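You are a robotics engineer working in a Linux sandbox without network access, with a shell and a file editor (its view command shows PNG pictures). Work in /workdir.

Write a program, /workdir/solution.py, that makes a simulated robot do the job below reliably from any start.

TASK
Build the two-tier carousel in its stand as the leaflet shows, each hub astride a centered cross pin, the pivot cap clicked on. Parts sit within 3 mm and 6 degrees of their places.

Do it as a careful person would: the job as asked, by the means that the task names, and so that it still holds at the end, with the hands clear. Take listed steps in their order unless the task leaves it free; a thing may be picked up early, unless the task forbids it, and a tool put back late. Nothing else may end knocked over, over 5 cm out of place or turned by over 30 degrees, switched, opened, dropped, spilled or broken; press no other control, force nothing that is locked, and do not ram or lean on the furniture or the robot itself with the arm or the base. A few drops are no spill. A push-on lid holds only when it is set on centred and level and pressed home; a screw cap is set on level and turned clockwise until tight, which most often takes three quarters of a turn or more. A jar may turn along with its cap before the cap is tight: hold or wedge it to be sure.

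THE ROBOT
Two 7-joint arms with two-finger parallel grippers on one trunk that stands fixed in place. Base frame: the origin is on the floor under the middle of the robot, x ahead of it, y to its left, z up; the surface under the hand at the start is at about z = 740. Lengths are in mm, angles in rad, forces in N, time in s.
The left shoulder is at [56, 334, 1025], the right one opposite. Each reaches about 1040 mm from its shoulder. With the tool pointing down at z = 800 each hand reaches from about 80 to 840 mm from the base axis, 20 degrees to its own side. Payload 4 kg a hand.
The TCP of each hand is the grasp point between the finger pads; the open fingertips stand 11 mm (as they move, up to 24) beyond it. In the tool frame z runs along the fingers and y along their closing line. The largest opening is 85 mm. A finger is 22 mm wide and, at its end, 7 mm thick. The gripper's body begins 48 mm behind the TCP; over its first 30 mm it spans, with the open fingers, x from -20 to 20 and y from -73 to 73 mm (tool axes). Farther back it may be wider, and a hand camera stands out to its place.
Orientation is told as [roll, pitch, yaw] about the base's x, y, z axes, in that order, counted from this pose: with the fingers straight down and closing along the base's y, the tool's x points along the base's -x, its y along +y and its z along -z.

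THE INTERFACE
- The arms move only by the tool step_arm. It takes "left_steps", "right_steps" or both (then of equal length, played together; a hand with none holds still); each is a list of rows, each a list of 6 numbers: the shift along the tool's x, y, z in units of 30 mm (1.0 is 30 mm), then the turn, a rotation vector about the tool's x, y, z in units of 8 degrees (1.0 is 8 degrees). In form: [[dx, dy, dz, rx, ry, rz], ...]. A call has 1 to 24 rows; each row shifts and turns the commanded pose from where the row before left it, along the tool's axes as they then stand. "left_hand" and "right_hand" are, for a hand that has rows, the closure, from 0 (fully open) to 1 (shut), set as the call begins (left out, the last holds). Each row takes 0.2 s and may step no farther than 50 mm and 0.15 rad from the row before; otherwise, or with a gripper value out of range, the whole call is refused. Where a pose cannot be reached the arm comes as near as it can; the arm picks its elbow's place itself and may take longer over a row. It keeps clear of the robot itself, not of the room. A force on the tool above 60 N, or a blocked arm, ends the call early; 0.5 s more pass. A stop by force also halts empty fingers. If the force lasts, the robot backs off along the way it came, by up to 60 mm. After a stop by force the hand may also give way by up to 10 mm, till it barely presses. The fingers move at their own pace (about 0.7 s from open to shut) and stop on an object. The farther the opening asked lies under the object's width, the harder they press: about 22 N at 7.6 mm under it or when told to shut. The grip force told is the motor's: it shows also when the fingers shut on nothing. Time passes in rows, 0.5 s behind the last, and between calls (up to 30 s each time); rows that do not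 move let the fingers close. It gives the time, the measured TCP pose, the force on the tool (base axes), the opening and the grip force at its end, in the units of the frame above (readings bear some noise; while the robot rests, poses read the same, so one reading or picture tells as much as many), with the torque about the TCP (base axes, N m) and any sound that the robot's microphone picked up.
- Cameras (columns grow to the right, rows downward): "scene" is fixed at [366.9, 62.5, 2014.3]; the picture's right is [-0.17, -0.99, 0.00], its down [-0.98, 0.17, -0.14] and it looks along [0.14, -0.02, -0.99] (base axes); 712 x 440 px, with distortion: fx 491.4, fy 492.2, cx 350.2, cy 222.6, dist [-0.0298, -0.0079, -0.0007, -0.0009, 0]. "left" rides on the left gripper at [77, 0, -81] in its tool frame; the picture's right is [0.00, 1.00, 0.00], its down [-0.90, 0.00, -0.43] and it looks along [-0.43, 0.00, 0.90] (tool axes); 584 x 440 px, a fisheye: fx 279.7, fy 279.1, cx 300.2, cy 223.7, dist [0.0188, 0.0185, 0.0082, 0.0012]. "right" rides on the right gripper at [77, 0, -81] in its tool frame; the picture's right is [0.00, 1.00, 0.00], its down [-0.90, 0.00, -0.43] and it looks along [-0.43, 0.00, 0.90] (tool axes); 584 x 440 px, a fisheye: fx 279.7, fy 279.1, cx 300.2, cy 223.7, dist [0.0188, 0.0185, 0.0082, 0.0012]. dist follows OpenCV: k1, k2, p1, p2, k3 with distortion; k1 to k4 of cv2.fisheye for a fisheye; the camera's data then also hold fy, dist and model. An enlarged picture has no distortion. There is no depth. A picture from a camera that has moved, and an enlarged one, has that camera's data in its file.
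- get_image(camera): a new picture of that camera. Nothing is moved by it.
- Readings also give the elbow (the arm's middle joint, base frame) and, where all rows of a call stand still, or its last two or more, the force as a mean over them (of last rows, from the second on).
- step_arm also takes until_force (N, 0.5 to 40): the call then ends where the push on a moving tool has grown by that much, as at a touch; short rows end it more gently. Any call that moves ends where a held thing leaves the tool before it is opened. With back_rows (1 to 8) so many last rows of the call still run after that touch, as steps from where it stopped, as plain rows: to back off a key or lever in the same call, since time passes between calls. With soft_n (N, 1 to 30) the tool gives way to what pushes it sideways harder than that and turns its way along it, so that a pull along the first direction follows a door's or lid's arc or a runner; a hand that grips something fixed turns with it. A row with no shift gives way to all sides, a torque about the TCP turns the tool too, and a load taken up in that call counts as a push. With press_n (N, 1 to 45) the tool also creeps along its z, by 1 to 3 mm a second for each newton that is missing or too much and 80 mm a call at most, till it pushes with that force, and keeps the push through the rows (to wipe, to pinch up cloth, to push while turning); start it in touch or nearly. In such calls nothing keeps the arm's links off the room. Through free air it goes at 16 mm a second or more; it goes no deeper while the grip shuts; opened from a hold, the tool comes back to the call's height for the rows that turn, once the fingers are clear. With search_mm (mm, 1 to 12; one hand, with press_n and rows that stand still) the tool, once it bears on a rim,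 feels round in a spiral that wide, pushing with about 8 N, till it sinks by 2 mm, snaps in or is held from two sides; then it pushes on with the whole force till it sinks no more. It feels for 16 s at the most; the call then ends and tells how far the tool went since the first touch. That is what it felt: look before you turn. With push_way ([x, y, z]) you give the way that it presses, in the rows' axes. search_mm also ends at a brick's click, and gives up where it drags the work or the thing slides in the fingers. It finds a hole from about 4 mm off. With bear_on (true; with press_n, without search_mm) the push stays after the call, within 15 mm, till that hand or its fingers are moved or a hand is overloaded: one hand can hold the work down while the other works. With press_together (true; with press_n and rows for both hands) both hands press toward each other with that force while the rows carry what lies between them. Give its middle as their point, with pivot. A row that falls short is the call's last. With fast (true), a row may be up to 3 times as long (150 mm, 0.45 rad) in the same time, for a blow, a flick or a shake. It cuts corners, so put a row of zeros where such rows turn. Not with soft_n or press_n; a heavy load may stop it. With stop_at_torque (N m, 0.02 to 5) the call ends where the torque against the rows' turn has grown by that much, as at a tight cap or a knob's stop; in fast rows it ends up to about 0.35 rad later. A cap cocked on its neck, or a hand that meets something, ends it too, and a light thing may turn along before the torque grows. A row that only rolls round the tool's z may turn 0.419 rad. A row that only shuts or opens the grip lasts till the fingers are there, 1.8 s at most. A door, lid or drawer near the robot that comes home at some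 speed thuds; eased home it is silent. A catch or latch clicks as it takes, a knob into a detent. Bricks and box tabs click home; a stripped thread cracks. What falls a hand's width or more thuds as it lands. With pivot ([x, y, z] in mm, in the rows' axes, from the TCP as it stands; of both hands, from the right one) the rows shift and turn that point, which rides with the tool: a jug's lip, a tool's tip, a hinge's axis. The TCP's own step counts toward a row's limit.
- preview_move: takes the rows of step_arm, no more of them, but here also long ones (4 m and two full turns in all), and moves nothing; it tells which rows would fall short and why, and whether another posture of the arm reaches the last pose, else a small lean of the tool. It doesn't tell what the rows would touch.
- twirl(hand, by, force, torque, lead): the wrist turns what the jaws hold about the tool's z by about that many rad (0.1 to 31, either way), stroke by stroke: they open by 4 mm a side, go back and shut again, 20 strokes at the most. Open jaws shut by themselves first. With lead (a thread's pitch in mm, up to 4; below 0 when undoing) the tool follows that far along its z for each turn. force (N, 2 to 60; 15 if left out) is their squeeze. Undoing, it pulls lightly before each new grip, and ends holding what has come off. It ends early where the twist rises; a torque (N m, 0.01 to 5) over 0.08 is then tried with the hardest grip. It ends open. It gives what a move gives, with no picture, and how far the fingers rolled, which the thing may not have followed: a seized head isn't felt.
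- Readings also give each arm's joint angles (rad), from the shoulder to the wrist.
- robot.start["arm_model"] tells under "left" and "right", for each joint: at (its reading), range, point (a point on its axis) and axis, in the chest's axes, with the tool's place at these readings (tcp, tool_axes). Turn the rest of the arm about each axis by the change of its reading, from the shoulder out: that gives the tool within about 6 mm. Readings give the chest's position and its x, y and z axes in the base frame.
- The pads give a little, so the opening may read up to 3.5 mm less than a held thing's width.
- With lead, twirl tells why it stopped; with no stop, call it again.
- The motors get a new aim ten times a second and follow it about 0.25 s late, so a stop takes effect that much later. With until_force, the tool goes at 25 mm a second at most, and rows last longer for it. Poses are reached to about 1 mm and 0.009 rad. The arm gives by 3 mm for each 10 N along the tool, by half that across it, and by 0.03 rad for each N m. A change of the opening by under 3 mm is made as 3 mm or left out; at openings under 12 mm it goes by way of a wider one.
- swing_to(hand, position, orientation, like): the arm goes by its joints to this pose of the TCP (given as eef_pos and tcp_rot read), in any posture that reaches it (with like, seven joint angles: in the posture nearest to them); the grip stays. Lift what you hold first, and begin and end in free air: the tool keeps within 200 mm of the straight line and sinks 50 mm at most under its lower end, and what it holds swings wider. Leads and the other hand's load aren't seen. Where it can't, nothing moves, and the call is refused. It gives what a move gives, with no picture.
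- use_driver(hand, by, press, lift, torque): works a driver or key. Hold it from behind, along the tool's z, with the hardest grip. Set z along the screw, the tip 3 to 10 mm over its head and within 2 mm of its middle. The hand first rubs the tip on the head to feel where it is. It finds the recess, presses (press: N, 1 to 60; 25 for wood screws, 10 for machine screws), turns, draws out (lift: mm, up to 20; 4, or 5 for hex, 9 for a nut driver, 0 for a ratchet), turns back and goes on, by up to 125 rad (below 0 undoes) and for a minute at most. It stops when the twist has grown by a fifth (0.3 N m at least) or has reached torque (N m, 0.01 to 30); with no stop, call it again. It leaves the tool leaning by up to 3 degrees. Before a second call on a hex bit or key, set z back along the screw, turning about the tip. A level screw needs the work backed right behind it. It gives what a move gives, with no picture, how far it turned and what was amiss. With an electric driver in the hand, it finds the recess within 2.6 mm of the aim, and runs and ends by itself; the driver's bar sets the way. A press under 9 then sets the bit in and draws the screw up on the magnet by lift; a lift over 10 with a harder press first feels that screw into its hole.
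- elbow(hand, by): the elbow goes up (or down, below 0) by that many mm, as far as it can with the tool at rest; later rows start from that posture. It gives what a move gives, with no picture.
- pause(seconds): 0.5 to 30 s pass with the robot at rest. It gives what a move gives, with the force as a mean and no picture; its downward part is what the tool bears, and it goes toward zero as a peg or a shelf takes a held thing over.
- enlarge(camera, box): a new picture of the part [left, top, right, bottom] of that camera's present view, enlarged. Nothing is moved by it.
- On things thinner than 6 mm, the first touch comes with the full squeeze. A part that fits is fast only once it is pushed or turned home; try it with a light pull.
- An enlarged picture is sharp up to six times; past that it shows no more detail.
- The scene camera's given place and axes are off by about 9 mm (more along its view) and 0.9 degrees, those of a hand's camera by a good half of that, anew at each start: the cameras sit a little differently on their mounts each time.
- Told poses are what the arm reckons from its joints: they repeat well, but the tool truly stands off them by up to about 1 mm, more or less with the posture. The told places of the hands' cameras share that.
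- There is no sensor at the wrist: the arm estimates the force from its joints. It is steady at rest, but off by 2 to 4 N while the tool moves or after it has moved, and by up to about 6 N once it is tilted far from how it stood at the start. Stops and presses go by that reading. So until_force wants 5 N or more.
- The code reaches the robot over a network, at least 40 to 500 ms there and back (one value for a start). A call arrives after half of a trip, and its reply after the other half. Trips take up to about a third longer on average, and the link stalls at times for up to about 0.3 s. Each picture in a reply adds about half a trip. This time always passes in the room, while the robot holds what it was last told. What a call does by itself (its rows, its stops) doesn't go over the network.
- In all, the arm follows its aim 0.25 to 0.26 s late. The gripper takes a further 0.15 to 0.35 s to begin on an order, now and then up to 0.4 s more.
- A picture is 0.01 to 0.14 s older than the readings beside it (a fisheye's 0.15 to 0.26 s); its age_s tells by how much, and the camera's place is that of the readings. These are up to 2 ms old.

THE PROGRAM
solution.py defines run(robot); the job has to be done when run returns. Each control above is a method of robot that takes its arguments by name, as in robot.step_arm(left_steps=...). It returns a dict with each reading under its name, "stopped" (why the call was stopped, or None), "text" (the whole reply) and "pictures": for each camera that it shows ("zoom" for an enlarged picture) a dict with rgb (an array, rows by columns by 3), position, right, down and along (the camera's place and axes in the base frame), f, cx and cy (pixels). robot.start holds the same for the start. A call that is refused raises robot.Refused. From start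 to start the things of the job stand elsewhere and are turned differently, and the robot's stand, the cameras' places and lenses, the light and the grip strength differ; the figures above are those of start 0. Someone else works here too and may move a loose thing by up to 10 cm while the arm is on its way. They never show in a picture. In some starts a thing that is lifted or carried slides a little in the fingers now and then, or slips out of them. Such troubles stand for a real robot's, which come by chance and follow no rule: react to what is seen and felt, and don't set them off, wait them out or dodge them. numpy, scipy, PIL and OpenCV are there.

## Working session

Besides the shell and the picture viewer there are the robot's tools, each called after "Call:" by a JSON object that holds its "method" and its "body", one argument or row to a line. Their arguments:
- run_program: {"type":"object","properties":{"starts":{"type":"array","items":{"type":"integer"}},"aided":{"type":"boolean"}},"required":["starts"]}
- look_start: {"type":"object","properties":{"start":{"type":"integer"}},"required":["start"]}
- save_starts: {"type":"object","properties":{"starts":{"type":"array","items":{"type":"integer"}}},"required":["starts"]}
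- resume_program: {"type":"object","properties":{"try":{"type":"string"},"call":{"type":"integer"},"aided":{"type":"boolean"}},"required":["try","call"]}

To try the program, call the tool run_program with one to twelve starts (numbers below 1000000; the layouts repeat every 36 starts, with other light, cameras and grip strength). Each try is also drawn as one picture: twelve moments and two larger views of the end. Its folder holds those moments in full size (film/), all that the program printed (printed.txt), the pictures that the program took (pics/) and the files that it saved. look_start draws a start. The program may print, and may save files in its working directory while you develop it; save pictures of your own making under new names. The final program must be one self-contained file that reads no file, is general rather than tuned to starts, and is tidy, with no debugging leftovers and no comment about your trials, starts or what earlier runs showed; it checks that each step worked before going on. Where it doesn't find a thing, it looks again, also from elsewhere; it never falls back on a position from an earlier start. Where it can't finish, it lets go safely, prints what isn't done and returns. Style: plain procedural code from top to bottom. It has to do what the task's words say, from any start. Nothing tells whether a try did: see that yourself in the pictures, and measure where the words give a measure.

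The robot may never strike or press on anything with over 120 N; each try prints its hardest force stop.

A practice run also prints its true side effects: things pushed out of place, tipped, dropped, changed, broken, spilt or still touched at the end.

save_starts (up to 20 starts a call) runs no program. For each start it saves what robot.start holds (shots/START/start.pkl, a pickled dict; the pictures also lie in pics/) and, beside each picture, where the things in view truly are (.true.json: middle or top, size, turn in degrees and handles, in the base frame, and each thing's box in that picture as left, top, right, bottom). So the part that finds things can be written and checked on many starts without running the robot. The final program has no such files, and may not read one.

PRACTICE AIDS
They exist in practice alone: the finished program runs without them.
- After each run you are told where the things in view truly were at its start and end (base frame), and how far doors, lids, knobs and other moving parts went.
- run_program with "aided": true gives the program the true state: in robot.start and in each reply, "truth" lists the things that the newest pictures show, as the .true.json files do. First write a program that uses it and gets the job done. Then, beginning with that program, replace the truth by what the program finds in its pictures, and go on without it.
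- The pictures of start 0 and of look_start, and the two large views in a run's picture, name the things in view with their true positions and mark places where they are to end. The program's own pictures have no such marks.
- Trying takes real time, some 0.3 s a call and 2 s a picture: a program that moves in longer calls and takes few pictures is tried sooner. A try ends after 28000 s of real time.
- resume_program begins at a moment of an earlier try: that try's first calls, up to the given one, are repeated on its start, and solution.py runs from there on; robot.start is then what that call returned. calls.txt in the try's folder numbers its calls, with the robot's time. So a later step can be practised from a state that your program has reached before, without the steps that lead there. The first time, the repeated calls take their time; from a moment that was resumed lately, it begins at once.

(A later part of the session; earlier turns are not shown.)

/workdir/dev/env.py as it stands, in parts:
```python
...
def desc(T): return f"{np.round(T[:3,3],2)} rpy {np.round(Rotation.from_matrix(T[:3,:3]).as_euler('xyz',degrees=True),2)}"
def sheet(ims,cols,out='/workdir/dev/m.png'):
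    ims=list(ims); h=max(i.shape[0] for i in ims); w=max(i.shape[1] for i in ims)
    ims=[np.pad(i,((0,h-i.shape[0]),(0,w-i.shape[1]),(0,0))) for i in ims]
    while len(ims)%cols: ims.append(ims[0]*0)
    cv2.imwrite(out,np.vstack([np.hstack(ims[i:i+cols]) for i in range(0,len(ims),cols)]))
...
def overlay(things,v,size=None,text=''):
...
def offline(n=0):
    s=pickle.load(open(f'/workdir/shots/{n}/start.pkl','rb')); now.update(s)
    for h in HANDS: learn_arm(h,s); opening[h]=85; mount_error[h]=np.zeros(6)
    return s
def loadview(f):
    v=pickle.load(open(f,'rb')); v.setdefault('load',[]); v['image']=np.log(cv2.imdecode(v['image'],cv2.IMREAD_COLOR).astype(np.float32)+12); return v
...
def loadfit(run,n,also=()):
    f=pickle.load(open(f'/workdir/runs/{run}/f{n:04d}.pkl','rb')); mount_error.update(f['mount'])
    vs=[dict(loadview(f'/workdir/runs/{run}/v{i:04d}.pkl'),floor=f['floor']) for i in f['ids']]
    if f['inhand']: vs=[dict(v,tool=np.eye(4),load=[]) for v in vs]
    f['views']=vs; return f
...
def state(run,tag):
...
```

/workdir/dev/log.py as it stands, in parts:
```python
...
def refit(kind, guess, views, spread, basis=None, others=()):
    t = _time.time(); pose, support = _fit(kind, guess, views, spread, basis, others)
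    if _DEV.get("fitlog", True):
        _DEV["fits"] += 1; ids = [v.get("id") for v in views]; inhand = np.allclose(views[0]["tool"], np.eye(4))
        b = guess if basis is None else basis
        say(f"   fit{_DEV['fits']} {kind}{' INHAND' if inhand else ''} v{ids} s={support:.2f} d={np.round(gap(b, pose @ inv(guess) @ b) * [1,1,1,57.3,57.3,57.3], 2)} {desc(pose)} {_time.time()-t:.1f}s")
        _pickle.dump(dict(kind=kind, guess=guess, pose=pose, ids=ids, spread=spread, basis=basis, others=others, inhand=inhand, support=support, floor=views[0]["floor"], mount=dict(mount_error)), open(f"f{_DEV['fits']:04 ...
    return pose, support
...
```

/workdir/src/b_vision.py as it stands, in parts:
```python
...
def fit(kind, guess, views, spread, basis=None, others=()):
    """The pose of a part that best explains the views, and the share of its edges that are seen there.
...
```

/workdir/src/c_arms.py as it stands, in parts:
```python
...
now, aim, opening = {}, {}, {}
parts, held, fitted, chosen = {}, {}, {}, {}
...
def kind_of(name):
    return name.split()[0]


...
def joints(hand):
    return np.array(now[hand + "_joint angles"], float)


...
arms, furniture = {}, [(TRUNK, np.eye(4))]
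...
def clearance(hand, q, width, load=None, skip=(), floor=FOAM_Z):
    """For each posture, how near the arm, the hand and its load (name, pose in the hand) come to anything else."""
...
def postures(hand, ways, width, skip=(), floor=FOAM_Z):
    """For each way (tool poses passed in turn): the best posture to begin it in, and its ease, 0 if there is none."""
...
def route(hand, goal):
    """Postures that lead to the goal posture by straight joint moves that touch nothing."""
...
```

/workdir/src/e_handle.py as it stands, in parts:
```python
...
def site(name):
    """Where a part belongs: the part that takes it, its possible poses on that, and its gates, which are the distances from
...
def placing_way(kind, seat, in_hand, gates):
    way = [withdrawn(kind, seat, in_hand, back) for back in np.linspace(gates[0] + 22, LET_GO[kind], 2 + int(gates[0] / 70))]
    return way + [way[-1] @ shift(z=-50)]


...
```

```bash
cd /workdir && cat dev/r_b.py dev/log.py dev/env.py dev/build.py dev/show.sh dev/fits.py
```

```text
ORDER = ["pole", "pin 1", "hub 1", "tray 1", "partition 1", "partition 2", "partition 3", "partition 4", "collar 1",
         "pin 2", "hub 2", "tray 2", "partition 5", "partition 6", "partition 7", "partition 8", "collar 2", "cap"]
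def sequence(names):
    for name in names:
        tag = name.replace(" ", "")
        try:
            say("=====", name)
            for _ in range(3):
                try:
                    h = fetch(name); break
                except Trouble as e:
                    say("TROUBLE", e); print(name, e)
                    if held: raise
                    refind(name); say("REFOUND", desc(parts[name]))
            else: raise Trouble("no fetch")
            snapshot(tag + "_held")
            say("RESULT", name, mount(h) * [1, 1, 1, 57.3, 57.3, 57.3]); snapshot(tag)
            if name == "cap": press_cap(); say("CAP ON"); print("all done")
        except Trouble as e:
            say("TROUBLE", e); snapshot("trouble"); print(name, e)
            call("pause", seconds=2)
            return
def run(robot):
    connect(robot)
    survey()
    sequence(ORDER)
import pickle as _pickle, time as _time
np.set_printoptions(suppress=True, precision=2, linewidth=170)
_LOG = open("log.txt", "a")
_DEV = dict(n=0, views=0, fits=0)
def say(*a):
    print(*a, file=_LOG, flush=True)
def desc(T):
    return f"{np.round(T[:3,3],2)} rpy {np.round(Rotation.from_matrix(T[:3,:3]).as_euler('xyz',degrees=True),2)}"
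_call = call
def call(control, **a):
    try: r = _call(control, **a)
    except session["robot"].Refused as e:
        say("  REFUSED", control, e); _DEV["n"] += 1; raise
    _DEV["n"] += 1
    if control == "swing_to" and np.abs(joints(a["hand"]) - a["like"]).max() > 0.3: say("  POSTURE DIFFERS", np.array(a["like"]))
    h = a.get("hand") or a.get("camera") or ("left" if "left_steps" in a else "right" if "right_steps" in a else _DEV.get("h", "right")); _DEV["h"] = h
    o = {k: v for k, v in a.items() if k not in ("hand", "camera", "position", "orientation", "like", h + "_steps", "seconds")}
    if control == "pause": say(f"  #{_DEV['n']} pause miss", gap(aim[h], tool(h)) * [1,1,1,57.3,57.3,57.3], "F", now[h+'_force'])
    elif control != "enlarge":
        say(f"  #{_DEV['n']} t{now['time']:.0f} {control[:5]} {h[0]} n{len(a.get(h + '_steps', []))} {o or ''} p{now[h+'_eef_pos']} F{now[h+'_force']} M{now[h+'_moment']} w{now[h+'_width']} q{np.round(joints(h),2)}", r or "", now.get("sound", "") or "")
        pass
    extra = [l for l in now["text"].splitlines() if not l.startswith(("left_", "right_", "chest", "time", "stopped in row", "left joints", "right joints"))]
    if extra and control not in ("enlarge", "get_image"): say("     text:", " | ".join(extra))
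    return r
def pack(v):
    return dict(v, image=cv2.imencode(".png", np.round(np.exp(v["image"]) - 12).astype(np.uint8))[1])
_look = look
def look(*a, **k):
    v = _look(*a, **k); v["id"] = _DEV["n"]
    _pickle.dump(pack(v), open(f"v{v['id']:04d}.pkl", "wb"))
    return v
def snapshot(tag):
    _pickle.dump(dict(n=_DEV["n"], parts=parts, held=held, fitted=fitted, chosen=chosen, aim=aim, opening=opening, arms=arms, furniture=furniture, mount_error=mount_error,
                      session={k: v for k, v in session.items() if k != "robot"}), open(f"s_{tag}.pkl", "wb"))
    say("SNAPSHOT", tag, "call", _DEV["n"])
def restore(robot, path):
    s = _pickle.load(open(path, "rb")); _DEV["n"] = s["n"]; now.update(robot.start); session.setdefault("snapped", False); session.update(s["session"], robot=robot)
    fitted.update(s.get("fitted", {})); chosen.update(s.get("chosen", {}))
    for k in ("parts", "held", "aim", "opening", "arms", "mount_error"): globals()[k].update(s[k])
    furniture[:] = s["furniture"]
_fit = refit
def refit(kind, guess, views, spread, basis=None, others=()):
    t = _time.time(); pose, support = _fit(kind, guess, views, spread, basis, others)
    if _DEV.get("fitlog", True):
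        _DEV["fits"] += 1; ids = [v.get("id") for v in views]; inhand = np.allclose(views[0]["tool"], np.eye(4))
        b = guess if basis is None else basis
        say(f"   fit{_DEV['fits']} {kind}{' INHAND' if inhand else ''} v{ids} s={support:.2f} d={np.round(gap(b, pose @ inv(guess) @ b) * [1,1,1,57.3,57.3,57.3], 2)} {desc(pose)} {_time.time()-t:.1f}s")
        _pickle.dump(dict(kind=kind, guess=guess, pose=pose, ids=ids, spread=spread, basis=basis, others=others, inhand=inhand, support=support, floor=views[0]["floor"], mount=dict(mount_error)), open(f"f{_DEV['fits']:04d}.pkl", "wb"))
    return pose, support
_survey = survey
def survey():
    _DEV["fitlog"] = False; t = _time.time(); _survey(); _DEV["fitlog"] = True
    say("survey took", round(_time.time() - t), "mount", {h: np.round(m * [1,1,1,57.3,57.3,57.3], 2) for h, m in mount_error.items()})
    for n, p in parts.items(): say("   ", n, desc(p))
    snapshot("survey")
import glob,pickle,time,sys,json
for _f in sorted(glob.glob('/workdir/src/*.py')): exec(compile(open(_f).read(),_f,'exec'))
np.set_printoptions(suppress=True,precision=2,linewidth=170)
def desc(T): return f"{np.round(T[:3,3],2)} rpy {np.round(Rotation.from_matrix(T[:3,:3]).as_euler('xyz',degrees=True),2)}"
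def sheet(ims,cols,out='/workdir/dev/m.png'):
    ims=list(ims); h=max(i.shape[0] for i in ims); w=max(i.shape[1] for i in ims)
    ims=[np.pad(i,((0,h-i.shape[0]),(0,w-i.shape[1]),(0,0))) for i in ims]
    while len(ims)%cols: ims.append(ims[0]*0)
    cv2.imwrite(out,np.vstack([np.hstack(ims[i:i+cols]) for i in range(0,len(ims),cols)]))
def picture(v):
    return np.clip((np.exp(v['image'])-12)*(150/np.percentile(np.exp(v['image']),70)),0,255).astype(np.uint8)[...,::-1].copy()
def overlay(things,v,size=None,text=''):
    im=picture(v)
    for (kind,pose,others),col in zip(things,[(0,0,255),(0,255,0),(255,0,0),(0,255,255)]*9):
        runs=visible_edges(kind,pose,v,others)
        for run in project(v,runs)[0]:
            for p in run[1::4]: cv2.circle(im,tuple(int(round(c*8)) for c in p),9,col,-1,cv2.LINE_AA,3)
    im=im[::-1,::-1].copy()
    im=cv2.resize(im,(size,size),interpolation=cv2.INTER_AREA) if size else im
    cv2.putText(im,text,(3,12),0,0.42,(0,255,255),1)
    return im
def offline(n=0):
    s=pickle.load(open(f'/workdir/shots/{n}/start.pkl','rb')); now.update(s)
    for h in HANDS: learn_arm(h,s); opening[h]=85; mount_error[h]=np.zeros(6)
    return s
def loadview(f):
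    v=pickle.load(open(f,'rb')); v.setdefault('load',[]); v['image']=np.log(cv2.imdecode(v['image'],cv2.IMREAD_COLOR).astype(np.float32)+12); return v
def loadviews(run): return [loadview(f) for f in sorted(glob.glob(f'/workdir/runs/{run}/v0*.pkl'))]
def loadstate(f):
    s=pickle.load(open(f,'rb')); session.update(s['session'])
    for k in ("parts", "held", "aim", "opening", "arms", "mount_error"): globals()[k].clear(); globals()[k].update(s[k])
    furniture[:]=s['furniture']; fitted.clear(); fitted.update(s.get('fitted',{})); chosen.update(s.get('chosen',{}))
def loadfit(run,n,also=()):
    f=pickle.load(open(f'/workdir/runs/{run}/f{n:04d}.pkl','rb')); mount_error.update(f['mount'])
    vs=[dict(loadview(f'/workdir/runs/{run}/v{i:04d}.pkl'),floor=f['floor']) for i in f['ids']]
    if f['inhand']: vs=[dict(v,tool=np.eye(4),load=[]) for v in vs]
    f['views']=vs; return f
import re
def state(run,tag):
    loadstate(f'/workdir/runs/{run}/s_{tag}.pkl'); n=pickle.load(open(f'/workdir/runs/{run}/s_{tag}.pkl','rb'))['n']
    for l in open(f'/workdir/runs/{run}/log.txt'):
        m=re.match(r'\s+#(\d+) t\d+ \S+ (\w) .*q\[([^\]]*)\]',l)
        if m and int(m[1])<=n:
            h={'r':'right','l':'left'}[m[2]]; now[h+'_joint angles']=np.array(m[3].split(),float)
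    for h in HANDS:
        now[h+'_eef_pos']=aim[h][:3,3]; now[h+'_tcp_rot']=Rotation.from_matrix((aim[h]@lean(0))[:3,:3]).as_euler('xyz')
"""build.py [devscript]: concatenates src/*.py (+ dev logging + a dev script) into solution.py"""
import sys,glob
s="\n\n".join(open(f).read().rstrip("\n")+"\n" for f in sorted(glob.glob('/workdir/src/*.py')))
if len(sys.argv)>1:
    s+="\n\n"+open('/workdir/dev/log.py').read()
    for f in sys.argv[1:]:
        if f!='log': s+="\n\n"+open(f).read()
open('/workdir/solution.py','w').write(s)
compile(s,'solution.py','exec')
#!/bin/bash
# show.sh RUN FROM [TO]: log lines without joints/moments
sed -n "/$2/,/${3:-NEVER}/p" /workdir/runs/$1/log.txt | sed -E 's/ q\[[^]]*\]//; s/ M\[[^]]*\]//; s/ [0-9.]+s$//; s/\{.until_force.: /uf/; s/ +/ /g; s/\{.(right|left)_hand.: ([0-9.]{1,4})[0-9]*\}/g\2/' | sed -E "s/ stopped in row ([0-9]+) .*as much as was asked.*/ TOUCH\1/" | grep -v -e " pause " -e "text: .*joints allow a turn[^|]*|  *stopped in row.*" -e "text: .*TOUCH" | cut -c1-190
"""fits.py run size n1 n2 ... : overlays of the logged fits (n.k = only view k)"""
exec(open('/workdir/dev/env.py').read())
run,size=sys.argv[1],int(sys.argv[2]); ims=[]
for a in sys.argv[3:]:
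    if a[0]=='v': ims.append(overlay([],loadview(f'/workdir/runs/{run}/v{int(a[1:]):04d}.pkl'),size,a)); continue
    n,_,k=a.partition('.'); f=loadfit(run,int(n))
    for v in (f['views'] if not k else [f['views'][int(k)]]): ims.append(overlay([(f['kind'],f['pose'],f['others'])],v,size,f"fit{n} {f['kind']} v{v['id']} {f['support']:.2f}"))
sheet(ims,min(len(ims),max(1,1760//size)))
```

```bash
cd /workdir && ls runs | tail -12; ls runs/018_start7 | head -20; ls runs/018_start7 | wc -l; nproc; free -g; dev/show.sh 018_start7 "===== partition 2" | cut -c1-200
```

```text
015_start2
015_start8
016_start2
017_start2
018_start1
018_start10
018_start3
018_start4
018_start5
018_start6
018_start7
018_start9
calls.txt
f0001.pkl
f0002.pkl
f0003.pkl
f0004.pkl
f0005.pkl
f0006.pkl
f0007.pkl
f0008.pkl
f0009.pkl
f0010.pkl
f0011.pkl
f0012.pkl
f0013.pkl
f0014.pkl
f0015.pkl
f0016.pkl
f0017.pkl
f0018.pkl
f0019.pkl
189
2
               total        used        free      shared  buff/cache   available
Mem:               3           0           3           0           0           3
Swap:              0           0           0
===== partition 2
 #378 t526 swing l n0 p[608.3, 41.5, 910.8] F[-4.3, -0.2, -0.7] w20.8 
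 #379 t530 swing l n0 p[730.5, 248.7, 854.3] F[-2.2, 0.6, 0.4] w20.8 
 #380 t531 step_ l n2 p[690.3, 252.1, 866.9] F[-2.5, 0.8, -0.7] w20.8 
 #381 t532 step_ l n2 p[688.1, 223.1, 867.4] F[-1.9, -2.3, -0.6] w20.8 
 #384 t534 step_ l n3 p[692.3, 281.2, 867.0] F[-2.9, -2.2, -0.4] w20.8 
 #387 t537 step_ l n3 p[730.3, 248.2, 855.0] F[-1.9, -0.1, -0.8] w20.8 
 fit68 partition v[383, 386] s=0.58 d=[-0.18 0.33 -0.37 -0.13 -0.41 0.02] [730.22 248.95 770.41] rpy [ 0.09 0.41 175.27]
 #388 t539 step_ l n6 uf7} p[729.5, 249.4, 829.6] F[-0.9, -0.1, -0.1] w20.8 
 fit69 partition v[390] s=0.75 d=[ 0.13 -0.02 -0.08 -0. -0.01 0.03] [730.35 248.93 770.33] rpy [ 0.09 0.42 175.3 ]
 #391 t542 step_ l n6 uf7} p[729.7, 249.2, 802.8] F[-2.2, -0.6, -0.7] w20.8 
 #392 t543 step_ l n1 p[729.8, 249.3, 800.1] F[-1.7, -0.5, 0.0] w20.8 
 fit70 partition v[394] s=0.74 d=[ 0.02 -0.05 0.02 0.01 0.01 0.03] [730.37 248.88 770.35] rpy [ 0.09 0.4 175.33]
 #395 t546 step_ l n1 g1.0 p[729.6, 249.3, 800.0] F[-1.7, -0.3, 0.0] w4.9 
 #396 t548 step_ l n7 uf15} p[730.0, 249.2, 825.8] F[-0.8, -1.6, -1.2] w4.9 
 #397 t549 step_ l n4 p[729.9, 249.1, 880.0] F[-2.0, -2.2, -0.5] w4.9 
SNAPSHOT partition2_held call 397
TROUBLE there is no free way for the left arm
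SNAPSHOT trouble call 397
```

View /workdir/start0/pics/000_scene.png

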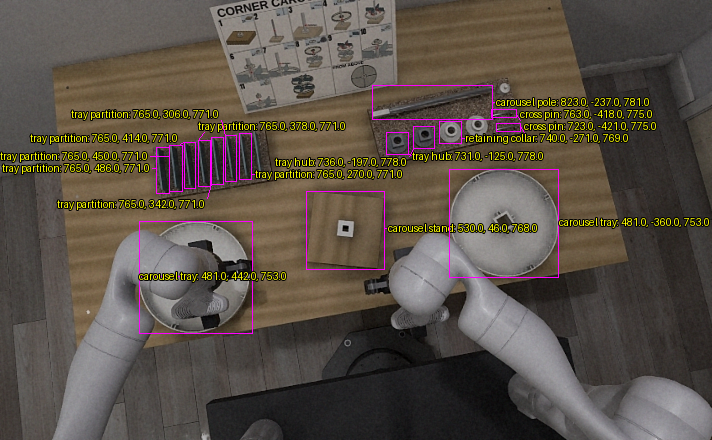

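```bash
cd /workdir && cat > dev/t2.py <<'EOF'
exec(open('/workdir/dev/env.py').read())
offline(7); state('018_start7','trouble')
hand='left'; name,in_hand=held[hand]
for n,p in parts.items(): print(n,desc(p))
print('in_hand',desc(in_hand), furniture[1][1][:3,3])
kind,(base,seats,gates)=kind_of(name),site(name)
ways=[placing_way(kind,parts[base]@s,in_hand,gates) for s in seats]
q,ease=postures(hand,ways,opening[hand]); print(q,ease)
print('now',joints(hand),clearance(hand,joints(hand)[None],5,held[hand]))
print(clearance(hand,q,5,held[hand]),clearance(hand,q,5,None))
for w in ways: print(desc(w[0]))
t=time.time()
try: print(route(hand,q[ease.argmax()]))
except Trouble as e: print(e)
print(time.time()-t)
EOF
python3 dev/t2.py
```

```text
tray 2 [ 461.72 -492.73  738.43] rpy [ 0.    0.09 79.02]
socket [ 414.   -156.91  795.81] rpy [-0.04  0.02 80.94]
partition 3 [726.55 212.93 770.88] rpy [  0.01  -0.   175.29]
partition 4 [723.66 177.03 770.94] rpy [ -0.     0.   175.24]
partition 5 [720.97 141.52 770.83] rpy [  0.    -0.   175.36]
partition 6 [719.08 105.69 770.89] rpy [  0.    -0.   175.29]
partition 7 [716.91  69.81 771.08] rpy [  0.     0.   175.33]
partition 8 [713.6   34.19 771.06] rpy [ -0.     0.   175.27]
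hub 2 [ 697.02 -356.81  759.89] rpy [-0.06 -0.03 -1.7 ]
collar 1 [ 694.29 -430.7   760.29] rpy [ -0.    -0.   137.51]
collar 2 [ 691.63 -503.66  760.25] rpy [  0.01  -0.02 137.51]
pin 2 [ 703.83 -578.97  775.09] rpy [ 90.04  -0.   178.01]
cap [ 768.   -603.54  760.04] rpy [  0.     0.02 148.97]
pole [ 414.07 -158.28  795.83] rpy [-0.05  0.03 -8.63]
pin 1 [ 414.78 -158.28  835.17] rpy [ 90.01 -40.23 -98.42]
hub 1 [ 413.87 -159.04  831.29] rpy [-0.43  0.1  -8.92]
tray 1 [ 414.12 -158.49  846.71] rpy [ 0.1  -0.02 81.2 ]
partition 1 [428.3  -78.27 874.5 ] rpy [ -0.56   0.03 -99.51]
in_hand [ 0.49  0.   29.76] rpy [180.   0. 180.] [819.74   0.   740.  ]
[[ 0.89  1.02 -0.53  0.59  0.45  1.6  -2.6 ]
 [ 1.02  0.97 -0.02  0.61  0.02  1.56  0.69]] [0.   0.54]
now [ 0.13  1.03  0.02  0.7  -0.02  1.4  -0.03] [30.9]
[-5.83 13.82] [-5.83 16.87]
[ 402.07 -237.5   949.44] rpy [-179.9    -0.02   81.2 ]
[ 402.22 -236.54  949.44] rpy [179.9    0.02 -98.8 ]
there is no free way for the left arm
19.66309142112732
```

```bash
cd /workdir && dev/show.sh 018_start9 "SNAPSHOT tray1_held" | head -60 | cut -c1-170; grep -h -m2 -B1 "out of reach" runs/018_start4/log.txt | cut -c1-420; grep -h -B1 "left the tool" runs/018_start10/log.txt | cut -c1-420
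```

```text
SNAPSHOT tray1_held call 316
 #317 t502 swing l n0 p[268.9, 66.5, 1178.6] F[-1.8, -0.5, -5.6] w61.9 
 #318 t505 swing l n0 p[347.6, -150.7, 1123.8] F[-1.4, -0.1, -3.0] w61.9 
 fit51 tray INHAND v[320] s=0.54 d=[-0.1 0.06 0. -0. -0.3 -0.01] [14.42 0.06 23.41] rpy [-138.3 -0.01 90. ]
 #321 t508 step_ l n1 p[346.8, -150.5, 1113.8] F[-2.7, -1.4, -2.7] w61.9 
 #322 t509 step_ l n1 p[346.7, -150.3, 1104.4] F[-3.2, -1.2, -3.2] w61.9 
 #324 t512 step_ l n7 uf7} p[346.7, -150.3, 1095.7] F[-2.4, -1.2, -2.7] w61.9 
 fit52 tray INHAND v[326] s=0.56 d=[-0.05 0.01 0.01 0.04 0.05 0. ] [14.46 0.09 23.35] rpy [-138.24 0.03 90.03]
 #327 t520 step_ l n24 uf10} p[347.2, -151.1, 977.3] F[-0.2, -0.1, -1.9] w61.9 
 #328 t523 step_ l n15 uf10} p[347.2, -150.6, 902.8] F[-1.5, -1.4, -3.3] w61.9 
 #329 t524 step_ l n2 p[347.1, -150.1, 902.4] F[-2.3, -0.7, -2.8] w61.9 
 #332 t528 step_ l n4 p[348.4, -150.9, 902.7] F[-1.9, -0.3, -3.8] w61.9 
 fit53 tray INHAND v[334] s=0.53 d=[-0.38 -0.1 -8. -0.03 -0.59 -0.1 ] [19.92 -0.02 29.21] rpy [-138.83 -0.06 90.08]
 fit54 pole v[331, 334] s=0.36 d=[-1.1 3.09 0. -0.69 -0.18 -0. ] [ 347.72 -155.61 795.78] rpy [ -0.52 -0.19 -123.31]
 #335 t531 step_ l n2 p[351.6, -152.4, 909.9] F[-2.1, -1.1, -2.2] w61.9 
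 #336 t532 step_ l n1 p[351.9, -152.7, 904.0] F[-1.5, -1.0, -2.1] w61.9 
 #338 t535 step_ l n7 uf7} p[352.0, -152.5, 902.4] F[-1.3, -1.1, -1.4] w61.9 TOUCH6
 fit55 tray INHAND v[340] s=0.55 d=[-0.06 -0.01 0.08 -0.03 0.62 -0.02] [20.14 -0.05 28.9 ] rpy [-138.22 -0.09 90.07]
 fit56 pole v[340] s=0.35 d=[ 0. -0.13 -0. 0.02 0. 0. ] [ 347.61 -155.54 795.78] rpy [ -0.5 -0.19 -123.31]
 #341 t538 step_ l n2 p[351.7, -152.5, 909.6] F[-1.3, -1.0, -3.9] w61.9 
 fit57 tray INHAND v[343] s=0.55 d=[-0. -0.02 0. -0. 0.02 -0.01] [20.15 -0.07 28.89] rpy [-138.2 -0.1 90.08]
 fit58 pole v[343] s=0.36 d=[-0. 0.06 0. -0. -0. -0. ] [ 347.66 -155.57 795.78] rpy [ -0.51 -0.19 -123.31]
 #344 t541 step_ l n1 p[351.4, -153.4, 903.7] F[-1.0, -1.0, -3.2] w61.9 
 #346 t545 step_ l n7 uf7} p[351.3, -153.3, 902.3] F[-1.4, -1.2, -2.3] w61.9 TOUCH6
 fit59 tray INHAND v[348] s=0.55 d=[-0.06 -0.01 0.03 0.01 0. -0.02] [20.18 -0.07 28.83] rpy [-138.2 -0.11 90.1 ]
 fit60 pole v[348] s=0.35 d=[-0.01 -0.09 -0. 0.01 -0. -0. ] [ 347.6 -155.52 795.78] rpy [ -0.49 -0.19 -123.31]
 #349 t548 step_ l n2 p[351.9, -153.1, 909.4] F[-1.3, -1.8, -3.3] w61.9 
 fit61 tray INHAND v[351] s=0.55 d=[-0. -0.01 -0.02 0. -0. -0.02] [20.19 -0.08 28.84] rpy [-138.2 -0.12 90.11]
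 fit62 pole v[351] s=0.36 d=[-0.01 0. 0. 0. -0. -0. ] [ 347.6 -155.51 795.78] rpy [ -0.49 -0.2 -123.31]
 #352 t551 step_ l n1 p[352.4, -151.0, 904.3] F[-0.6, -2.1, -3.1] w61.9 
 #354 t554 step_ l n7 uf7} p[352.4, -151.8, 902.5] F[-0.5, -1.6, -1.5] w61.9 TOUCH6
 fit63 tray INHAND v[356] s=0.55 d=[ 0. 0.01 0.03 0. 0.01 -0.01] [20.18 -0.07 28.82] rpy [-138.19 -0.12 90.12]
 fit64 pole v[356] s=0.37 d=[-0. 0.09 -0. -0.01 -0. -0. ] [ 347.68 -155.56 795.78] rpy [ -0.5 -0.2 -123.31]
 #357 t558 step_ l n2 p[352.2, -151.6, 908.2] F[-0.8, -2.2, -3.3] w61.9 
 fit65 tray INHAND v[359] s=0.55 d=[-0.02 -0. -0.01 0.02 0.03 -0. ] [20.21 -0.06 28.8 ] rpy [-138.16 -0.11 90.13]
 fit66 pole v[359] s=0.35 d=[-0.01 -0.02 0. 0.01 -0. -0. ] [ 347.66 -155.54 795.78] rpy [ -0.49 -0.2 -123.31]
 #360 t561 step_ l n1 p[350.7, -151.9, 903.3] F[-0.5, -2.3, -2.9] w61.9 
 #362 t563 step_ l n1 p[351.5, -152.9, 904.6] F[-1.0, -2.2, -3.2] w61.9 
 #364 t566 step_ l n7 uf7} p[351.4, -153.0, 902.5] F[-0.8, -1.2, -1.8] w61.9 TOUCH6
 fit67 tray INHAND v[366] s=0.55 d=[-0.03 -0. 0. -0. -0.01 -0.01] [20.23 -0.06 28.79] rpy [-138.17 -0.12 90.14]
 fit68 pole v[366] s=0.38 d=[ 0.01 0.08 -0. -0.01 0. 0. ] [ 347.73 -155.59 795.78] rpy [ -0.49 -0.2 -123.31]
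 #367 t569 step_ l n2 p[351.9, -152.6, 909.1] F[-1.7, -0.9, -4.0] w61.9 
 fit69 tray INHAND v[369] s=0.54 d=[-0.01 -0.01 -0.01 -0. 0.01 -0.01] [20.24 -0.07 28.79] rpy [-138.16 -0.13 90.15]
 fit70 pole v[369] s=0.36 d=[ 0.01 0.04 0. -0. 0. 0. ] [ 347.76 -155.62 795.78] rpy [ -0.49 -0.2 -123.31]
 #370 t573 step_ l n1 p[352.1, -153.2, 905.1] F[-2.0, -0.3, -3.0] w61.9 
 #372 t576 step_ l n7 uf7} p[352.3, -153.3, 902.4] F[-1.3, -0.4, -1.8] w61.9 TOUCH7
 fit71 tray INHAND v[374] s=0.55 d=[-0.01 0. 0.02 -0.02 -0.03 -0.01] [20.23 -0.08 28.78] rpy [-138.2 -0.16 90.14]
 fit72 pole v[374] s=0.40 d=[ 0. -0.06 -0. 0.01 0. 0. ] [ 347.7 -155.58 795.78] rpy [ -0.48 -0.2 -123.31]
 #375 t579 step_ l n2 p[352.6, -153.1, 909.4] F[-1.1, -0.3, -3.2] w61.9 
 fit73 tray INHAND v[377] s=0.55 d=[-0.03 -0.01 -0.01 0.02 0.03 -0.01] [20.26 -0.08 28.76] rpy [-138.17 -0.14 90.16]
 fit74 pole v[377] s=0.40 d=[ 0. -0.01 0. 0.01 0. 0. ] [ 347.7 -155.58 795.78] rpy [ -0.48 -0.19 -123.31]
 #378 t582 step_ l n1 p[352.5, -153.1, 904.4] F[-0.5, -0.9, -2.8] w61.9 
 #380 t585 step_ l n7 uf7} p[352.5, -153.2, 902.3] F[-1.3, -1.5, -1.9] w61.9 TOUCH6
 fit75 tray INHAND v[382] s=0.55 d=[-0. 0. -0.01 -0.01 -0.01 -0.01] [20.27 -0.08 28.77] rpy [-138.17 -0.15 90.16]
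 fit76 pole v[382] s=0.40 d=[-0.01 -0.06 0. 0.01 -0. -0. ] [ 347.65 -155.54 795.78] rpy [ -0.46 -0.2 -123.31]
 #383 t588 step_ l n2 p[353.1, -153.0, 909.2] F[-1.4, -1.4, -3.3] w61.9 
 fit77 tray INHAND v[385] s=0.55 d=[ 0.05 0.01 0.04 0. 0.02 -0. ] [20.21 -0.08 28.76] rpy [-138.16 -0.15 90.17]
 fit78 pole v[385] s=0.38 d=[-0.01 0.01 0. 0. -0. -0. ] [ 347.66 -155.54 795.78] rpy [ -0.46 -0.2 -123.31]
 #386 t591 step_ l n1 p[351.2, -152.8, 904.1] F[-1.3, -1.1, -2.1] w61.9 
 #388 t594 step_ l n7 uf7} p[351.3, -152.9, 902.6] F[-1.7, -0.8, -1.6] w61.9 TOUCH6
  #100 t183 step_ r n2  p[834.2, -342.4, 853.9] F[1.1, -2.4, 1.8] M[0.06, 0.05, 0.24] w39.6 q[-0.33  1.52 -0.21  0.04 -0.66  1.57  2.09]  
     text: right hand out of reach, approached as far as the arm can: row 2 (row 2: joint 4 at its end (1 is at the shoulder); short by 17.0 mm and 0.0 rad)
  #305 t449 step_ l n7 {'until_force': 15} p[490.5, 277.2, 792.7] F[-0.8, 1.3, -5.4] M[0.16, -0.24, -0.44] w62.1 q[0.58 0.91 0.07 1.65 0.63 1.1  0.59]  
  #306 t450 step_ l n4  p[490.9, 277.1, 847.8] F[0.5, 1.2, -2.8] M[0.34, -0.07, -0.19] w52.4 q[0.58 0.8  0.06 1.64 0.62 1.2  0.66] stopped in row 4 (left hand): the held thing left the tool; the commanded pose is now the measured one 
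```

```bash
cd /workdir && for s in 018_start1 018_start3 018_start5 018_start7 016_start2; do echo == $s; dev/show.sh $s "SNAPSHOT tray._held" "RESULT tray" | grep -e "fit.* pole" -e TOUCH -e RESULT -e "swing" | awk '/swing/{h=$4; next}{print h, $0}' | cut -c1-110 | head -12; done; grep -h RESULT runs/018_start*/log.txt | sort | cut -c1-90
```

```text
== 018_start1
l  fit54 pole v[331, 334] s=0.46 d=[ 0.2 -0.11 -0. -0.01 0.03 0. ] [489.38 -48.62 795.24] rpy [ 0.07 -0.06 60.
l  fit56 pole v[342] s=0.60 d=[ 0.01 0.02 -0. -0. 0. -0. ] [489.37 -48.59 795.24] rpy [ 0.07 -0.06 60.25]
l  fit58 pole v[346] s=0.69 d=[ 0. -0.01 -0. 0. 0. -0. ] [489.38 -48.6 795.24] rpy [ 0.07 -0.05 60.25]
l  fit59 pole v[351, 354] s=0.56 d=[ 0.19 -0.09 -0. -0.01 0.02 0. ] [489.55 -48.48 795.24] rpy [ 0.06 -0.03 60
l RESULT tray 1 [ 0.25 -0.29 0.15 0.28 -0.19 -0.14]
== 018_start3
l  fit50 pole v[315, 318] s=0.62 d=[ 0.22 -0.23 -0. 0.03 0.03 0. ] [470.29 -71.65 795.77] rpy [ 0.01 -0.03 27.
l  #324 t456 step_ l n7 uf7} p[466.2, -73.8, 895.3] F[2.7, 3.1, -3.3] w62.1 TOUCH7
l  fit52 pole v[326] s=0.56 d=[ 0.02 -0.12 -0. 0.02 0. 0. ] [470.36 -71.74 795.77] rpy [ 0.02 -0.03 27.43]
l  fit54 pole v[329] s=0.62 d=[ 0.53 -0.02 -0. -0.01 0.07 0. ] [470.84 -71.52 795.77] rpy [ 0.02 0.04 27.43]
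l  #332 t464 step_ l n7 uf7} p[468.2, -72.8, 894.8] F[3.0, 3.1, -2.1] w62.1 TOUCH6
l  fit56 pole v[334] s=0.56 d=[ 0.03 0.12 -0. -0.01 0. 0. ] [470.82 -71.4 795.77] rpy [ 0. 0.04 27.43]
l  fit58 pole v[337] s=0.60 d=[ 0.03 -0.02 0. 0. 0. 0. ] [470.86 -71.41 795.77] rpy [ 0.01 0.04 27.43]
l  fit60 pole v[342] s=0.53 d=[ 0.05 0.09 -0. -0.01 0.01 0. ] [470.85 -71.3 795.77] rpy [-0. 0.05 27.43]
l  fit62 pole v[346] s=0.59 d=[ 0.03 -0.06 -0. 0.01 0. 0. ] [470.91 -71.35 795.77] rpy [ 0.01 0.05 27.43]
l  fit63 pole v[351, 354] s=0.61 d=[-0.14 -0. -0. 0. -0.01 0. ] [470.79 -71.41 795.77] rpy [ 0.01 0.04 27.43]
l RESULT tray 1 [ 0.01 0.33 -0.22 -0.05 -0.08 0.08]
== 018_start5
l  fit50 pole v[313, 316] s=0.73 d=[-0.26 0.44 -0. -0.06 -0.01 -0. ] [423.74 63.98 796. ] rpy [ -0.09 -0.1 -17
l  fit52 pole v[322] s=0.84 d=[ 0.08 -0.01 -0. 0. 0.01 -0. ] [423.65 63.99 796. ] rpy [ -0.09 -0.09 -178.88]
l  fit54 pole v[326] s=0.84 d=[-0.2 0. -0. -0. -0.02 -0. ] [423.85 63.99 796. ] rpy [ -0.09 -0.11 -178.88]
l  fit55 pole v[331, 334] s=0.62 d=[ 0.1 -0.54 -0. 0.07 0.03 -0. ] [423.74 64.52 796. ] rpy [ -0.02 -0.08 -178
l RESULT tray 1 [-0.15 0.43 -0.04 -0.41 -0.04 0.02]
== 018_start7
l  fit50 pole v[306, 309] s=0.74 d=[ 0.27 -0.38 -0. 0.05 0.05 0. ] [ 414.24 -157.73 795.83] rpy [-0.11 -0.01 -
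l  fit52 pole v[315] s=0.76 d=[-0.03 -0.67 -0. 0.08 0.02 0. ] [ 414.11 -158.39 795.83] rpy [-0.03 0.01 -8.63]
l  fit54 pole v[319] s=0.74 d=[ 0.18 -0.04 -0. 0. 0.02 0. ] [ 414.28 -158.45 795.83] rpy [-0.03 0.03 -8.63]
l  fit55 pole v[324, 327] s=0.69 d=[-0.24 0.14 0. -0.02 0. 0. ] [ 414.07 -158.28 795.83] rpy [-0.05 0.03 -8.63
l RESULT tray 1 [-0.05 -0.17 -1.26 0.05 -0.1 0.23]
== 016_start2
r  fit39 pole v[720, 723] s=0.56 d=[ 0.01 -0.15 -0.19 0.02 0.01 0. ] [365.27 -95.34 795.57] rpy [-0.06 -0.11 4
r  #727 t1046 step_ r n7 uf7} p[360.9, -91.3, 1035.5] F[-2.2, -0.1, -3.8] w62.1 TOUCH7
r  fit41 pole v[729] s=0.61 d=[ 0.07 0.09 0.03 -0.02 0.02 0. ] [365.24 -95.23 795.6 ] rpy [-0.08 -0.09 49.57]
r  fit43 pole v[732] s=0.63 d=[ 0.01 -0.07 -0.01 0.02 0. 0. ] [365.3 -95.26 795.58] rpy [-0.06 -0.09 49.57]
r  #735 t1054 step_ r n7 uf7} p[361.2, -91.8, 1035.4] F[-3.0, 3.7, -4.0] w62.1 TOUCH6
r  fit45 pole v[737] s=0.62 d=[-0.13 0.06 0.02 -0.02 -0.03 0. ] [365.18 -95.32 795.6 ] rpy [-0.08 -0.12 49.57]
r  fit47 pole v[740] s=0.59 d=[-0.01 0.1 0.04 -0.03 -0. -0. ] [365.09 -95.25 795.63] rpy [-0.11 -0.12 49.57]
r  #743 t1063 step_ r n7 uf7} p[361.4, -91.8, 1035.5] F[-2.6, 1.5, -5.2] w62.1 TOUCH7
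r  fit49 pole v[745] s=0.62 d=[ 0.06 0.02 0.01 -0.01 0.02 0. ] [365.12 -95.19 795.65] rpy [-0.11 -0.1 49.57]
r  fit51 pole v[748] s=0.60 d=[-0.1 0.01 0.01 -0. -0.03 0. ] [365.05 -95.26 795.66] rpy [-0.12 -0.13 49.57]
r  #751 t1071 step_ r n7 uf7} p[361.7, -92.9, 1035.5] F[-2.1, 1.1, -4.3] w62.1 TOUCH6
r  fit53 pole v[753] s=0.60 d=[ 0.04 -0.09 -0.02 0.02 0.01 0. ] [365.14 -95.29 795.64] rpy [-0.09 -0.12 49.57]
RESULT hub 1 [ 0.18 -0.28 -0.5   0.32 -0.01 -0.13]
RESULT hub 1 [ 0.2   0.32 -0.75 -0.27  0.28 -0.25]
RESULT hub 1 [ 0.4   0.08 -0.36  0.16  0.08 -0.24]
RESULT hub 1 [-0.   -0.44 -0.2  -0.11 -0.08 -0.05]
RESULT hub 1 [-0.11 -0.81 -0.15 -0.38  0.06 -0.29]
RESULT hub 1 [-0.37  0.15 -0.34  0.69 -0.03 -0.23]
RESULT hub 1 [-0.39  0.07  0.14  0.54 -0.15  0.11]
RESULT partition 1 [ 0.34  0.32  0.41 -0.57 -0.   -0.12]
RESULT partition 1 [-0.49  0.09  0.54 -0.01 -0.12  0.01]
RESULT partition 1 [-2.06  1.69 -1.04 -0.46  0.02 -0.71]
RESULT partition 2 [ 0.1  -0.05  0.82 -0.09  0.05 -0.08]
RESULT partition 3 [ 0.75  0.19 -0.09  0.07  0.24  0.07]
RESULT pin 1 [ 0.05 -0.04 -0.42  0.03  0.01 -0.14]
RESULT pin 1 [ 0.16  0.3  -0.68  0.17  0.14  0.07]
RESULT pin 1 [ 0.25 -0.37 -1.03  0.09 -0.14 -0.03]
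RESULT pin 1 [-0.11 -0.05  0.64  0.13 -0.05  0.05]
RESULT pin 1 [-0.15 -0.15 -0.93  0.01 -0.16  0.06]
RESULT pin 1 [-0.21 -0.16 -0.4   0.19 -0.06  0.05]
RESULT pin 1 [-0.31 -0.02 -0.32  0.12 -0.02  0.07]
RESULT pole [ 0.    0.17  1.18  0.28 -0.02  0.47]
RESULT pole [ 0.07 -0.2   0.25 -0.05  0.08  0.16]
RESULT pole [ 0.17 -0.53  0.47  0.03  0.04  0.64]
RESULT pole [-0.06 -0.62  0.55  0.11 -0.06  0.1 ]
RESULT pole [-0.09 -0.66  0.54 -0.16  0.14  0.14]
RESULT pole [-0.15  0.66  1.2   0.71  0.04  0.42]
RESULT pole [-0.15 -0.23  0.96 -0.33 -0.23  0.58]
RESULT tray 1 [ 0.01  0.33 -0.22 -0.05 -0.08  0.08]
RESULT tray 1 [ 0.25 -0.29  0.15  0.28 -0.19 -0.14]
RESULT tray 1 [-0.05 -0.17 -1.26  0.05 -0.1   0.23]
RESULT tray 1 [-0.15  0.43 -0.04 -0.41 -0.04  0.02]
RESULT tray 1 [-0.67 -0.06 -0.04 -0.21 -0.1  -0.25]
```

```bash
cd /workdir && python3 dev/fits.py 018_start9 440 54 49 && echo ok
```

```text
ok
```

View /workdir/dev/m.png

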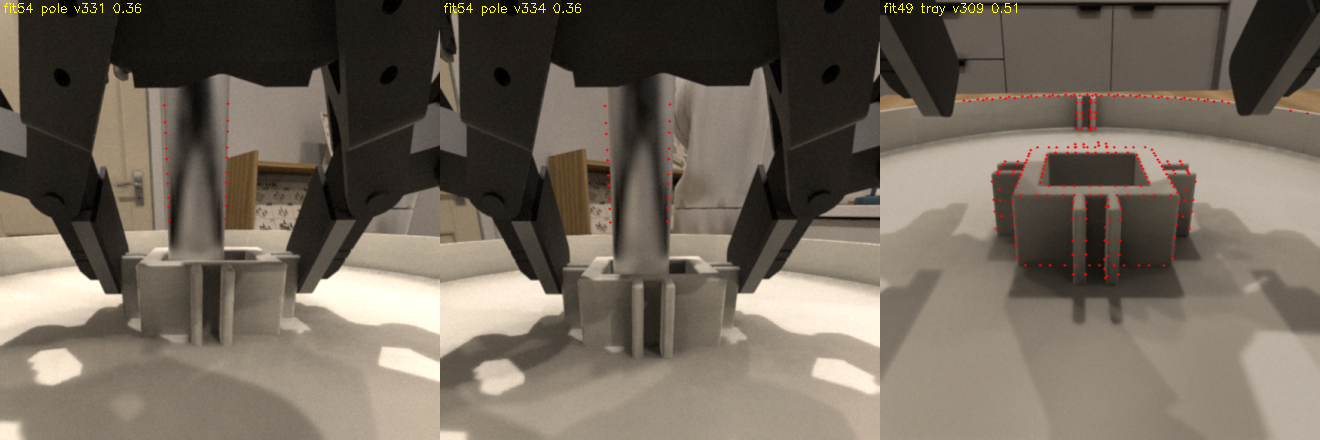

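```bash
cd /workdir && cat > dev/t3.py <<'EOF'
exec(open('/workdir/dev/env.py').read())
run='018_start9'
f=loadfit(run,53); ims=[]
for i in (326,331,334,340):
    v=loadview(f'/workdir/runs/{run}/v{i:04d}.pkl'); vv=dict(v,tool=np.eye(4),load=[],floor=-1000)
    pose,s=refit('tray',f['guess'],[vv],f['spread'],f['basis'],[])
    print(i,round(s,2),desc(pose),'world',desc(v['tool']@pose),v['f'],v['width'])
    if i>326:
        g=loadfit(run,54)
        p,s=fit('pole',g['guess'],[dict(v,load=[('tray',v['tool']@pose)])],[2,2,.01,.0001,.0001,.0001],None,g['others']); print('   pole',round(s,2),desc(p), 'guess',desc(g['guess']))
    ims.append(overlay([('tray',pose,[])],vv,440,str(i)))
sheet(ims,4)
EOF
python3 dev/t3.py; grep -e "#32[6-9] " -e "#33[0-4] " runs/018_start9/log.txt | cut -c1-200
```

```text
326 0.56 [14.49  0.1  23.32] rpy [-138.24    0.04   90.04] world [ 344.38 -154.36 1068.85] rpy [  0.    -0.23 -33.09] 413.1 61.9
331 0.42 [17.23  0.03 26.25] rpy [-138.43   -0.02   90.01] world [ 345.18 -154.48  871.04] rpy [ -0.22  -0.02 -23.6 ] 412.9 61.9
   pole 0.44 [ 348.31 -157.31  795.79] rpy [   0.17   -0.01 -123.31] guess [ 344.53 -154.83  795.77] rpy [   0.17   -0.01 -123.31]
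334 0.46 [19.93 -0.02 29.21] rpy [-138.84   -0.07   90.08] world [ 345.37 -154.19  867.72] rpy [ -0.3   -0.17 -42.87] 414.7 61.9
   pole 0.36 [ 347.05 -157.59  795.78] rpy [   0.17   -0.01 -123.31] guess [ 344.53 -154.83  795.77] rpy [   0.17   -0.01 -123.31]
340 0.48 [20.23 -0.08 28.79] rpy [-138.19   -0.17   90.14] world [ 349.7  -155.77  867.53] rpy [  0.38   0.42 -33.5 ] 422.6 61.9
   pole 0.4 [ 346.83 -157.13  795.78] rpy [   0.17   -0.01 -123.31] guess [ 344.53 -154.83  795.77] rpy [   0.17   -0.01 -123.31]
  #327 t520 step_ l n24 {'until_force': 10} p[347.2, -151.1, 977.3] F[-0.2, -0.1, -1.9] M[0.27, 0.05, 0.15] w61.9 q[ 0.6   0.6  -0.09  1.52 -0.78  1.09 -1.26]  
  #328 t523 step_ l n15 {'until_force': 10} p[347.2, -150.6, 902.8] F[-1.5, -1.4, -3.3] M[0.03, -0.15, 0.35] w61.9 q[ 0.58  0.71 -0.12  1.6  -0.83  0.95 -1.12]  
  #329 t524 step_ l n2  p[347.1, -150.1, 902.4] F[-2.3, -0.7, -2.8] M[-0.15, -0.21, 0.51] w61.9 q[ 0.58  0.65 -0.13  1.73 -0.94  0.8  -1.14]  
  #330 pause miss [ 1.11  0.34  0.52  0.21 -0.   -0.08] F [-2.5, -1.1, -2.8]
  #332 t528 step_ l n4  p[348.4, -150.9, 902.7] F[-1.9, -0.3, -3.8] M[-0.04, -0.1, 0.38] w61.9 q[ 0.58  0.78 -0.12  1.46 -0.73  1.1  -1.09]  
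  #333 pause miss [ 0.8   0.08 -0.14 -0.09  0.28 -0.17] F [-1.5, -0.4, -3.7]
```

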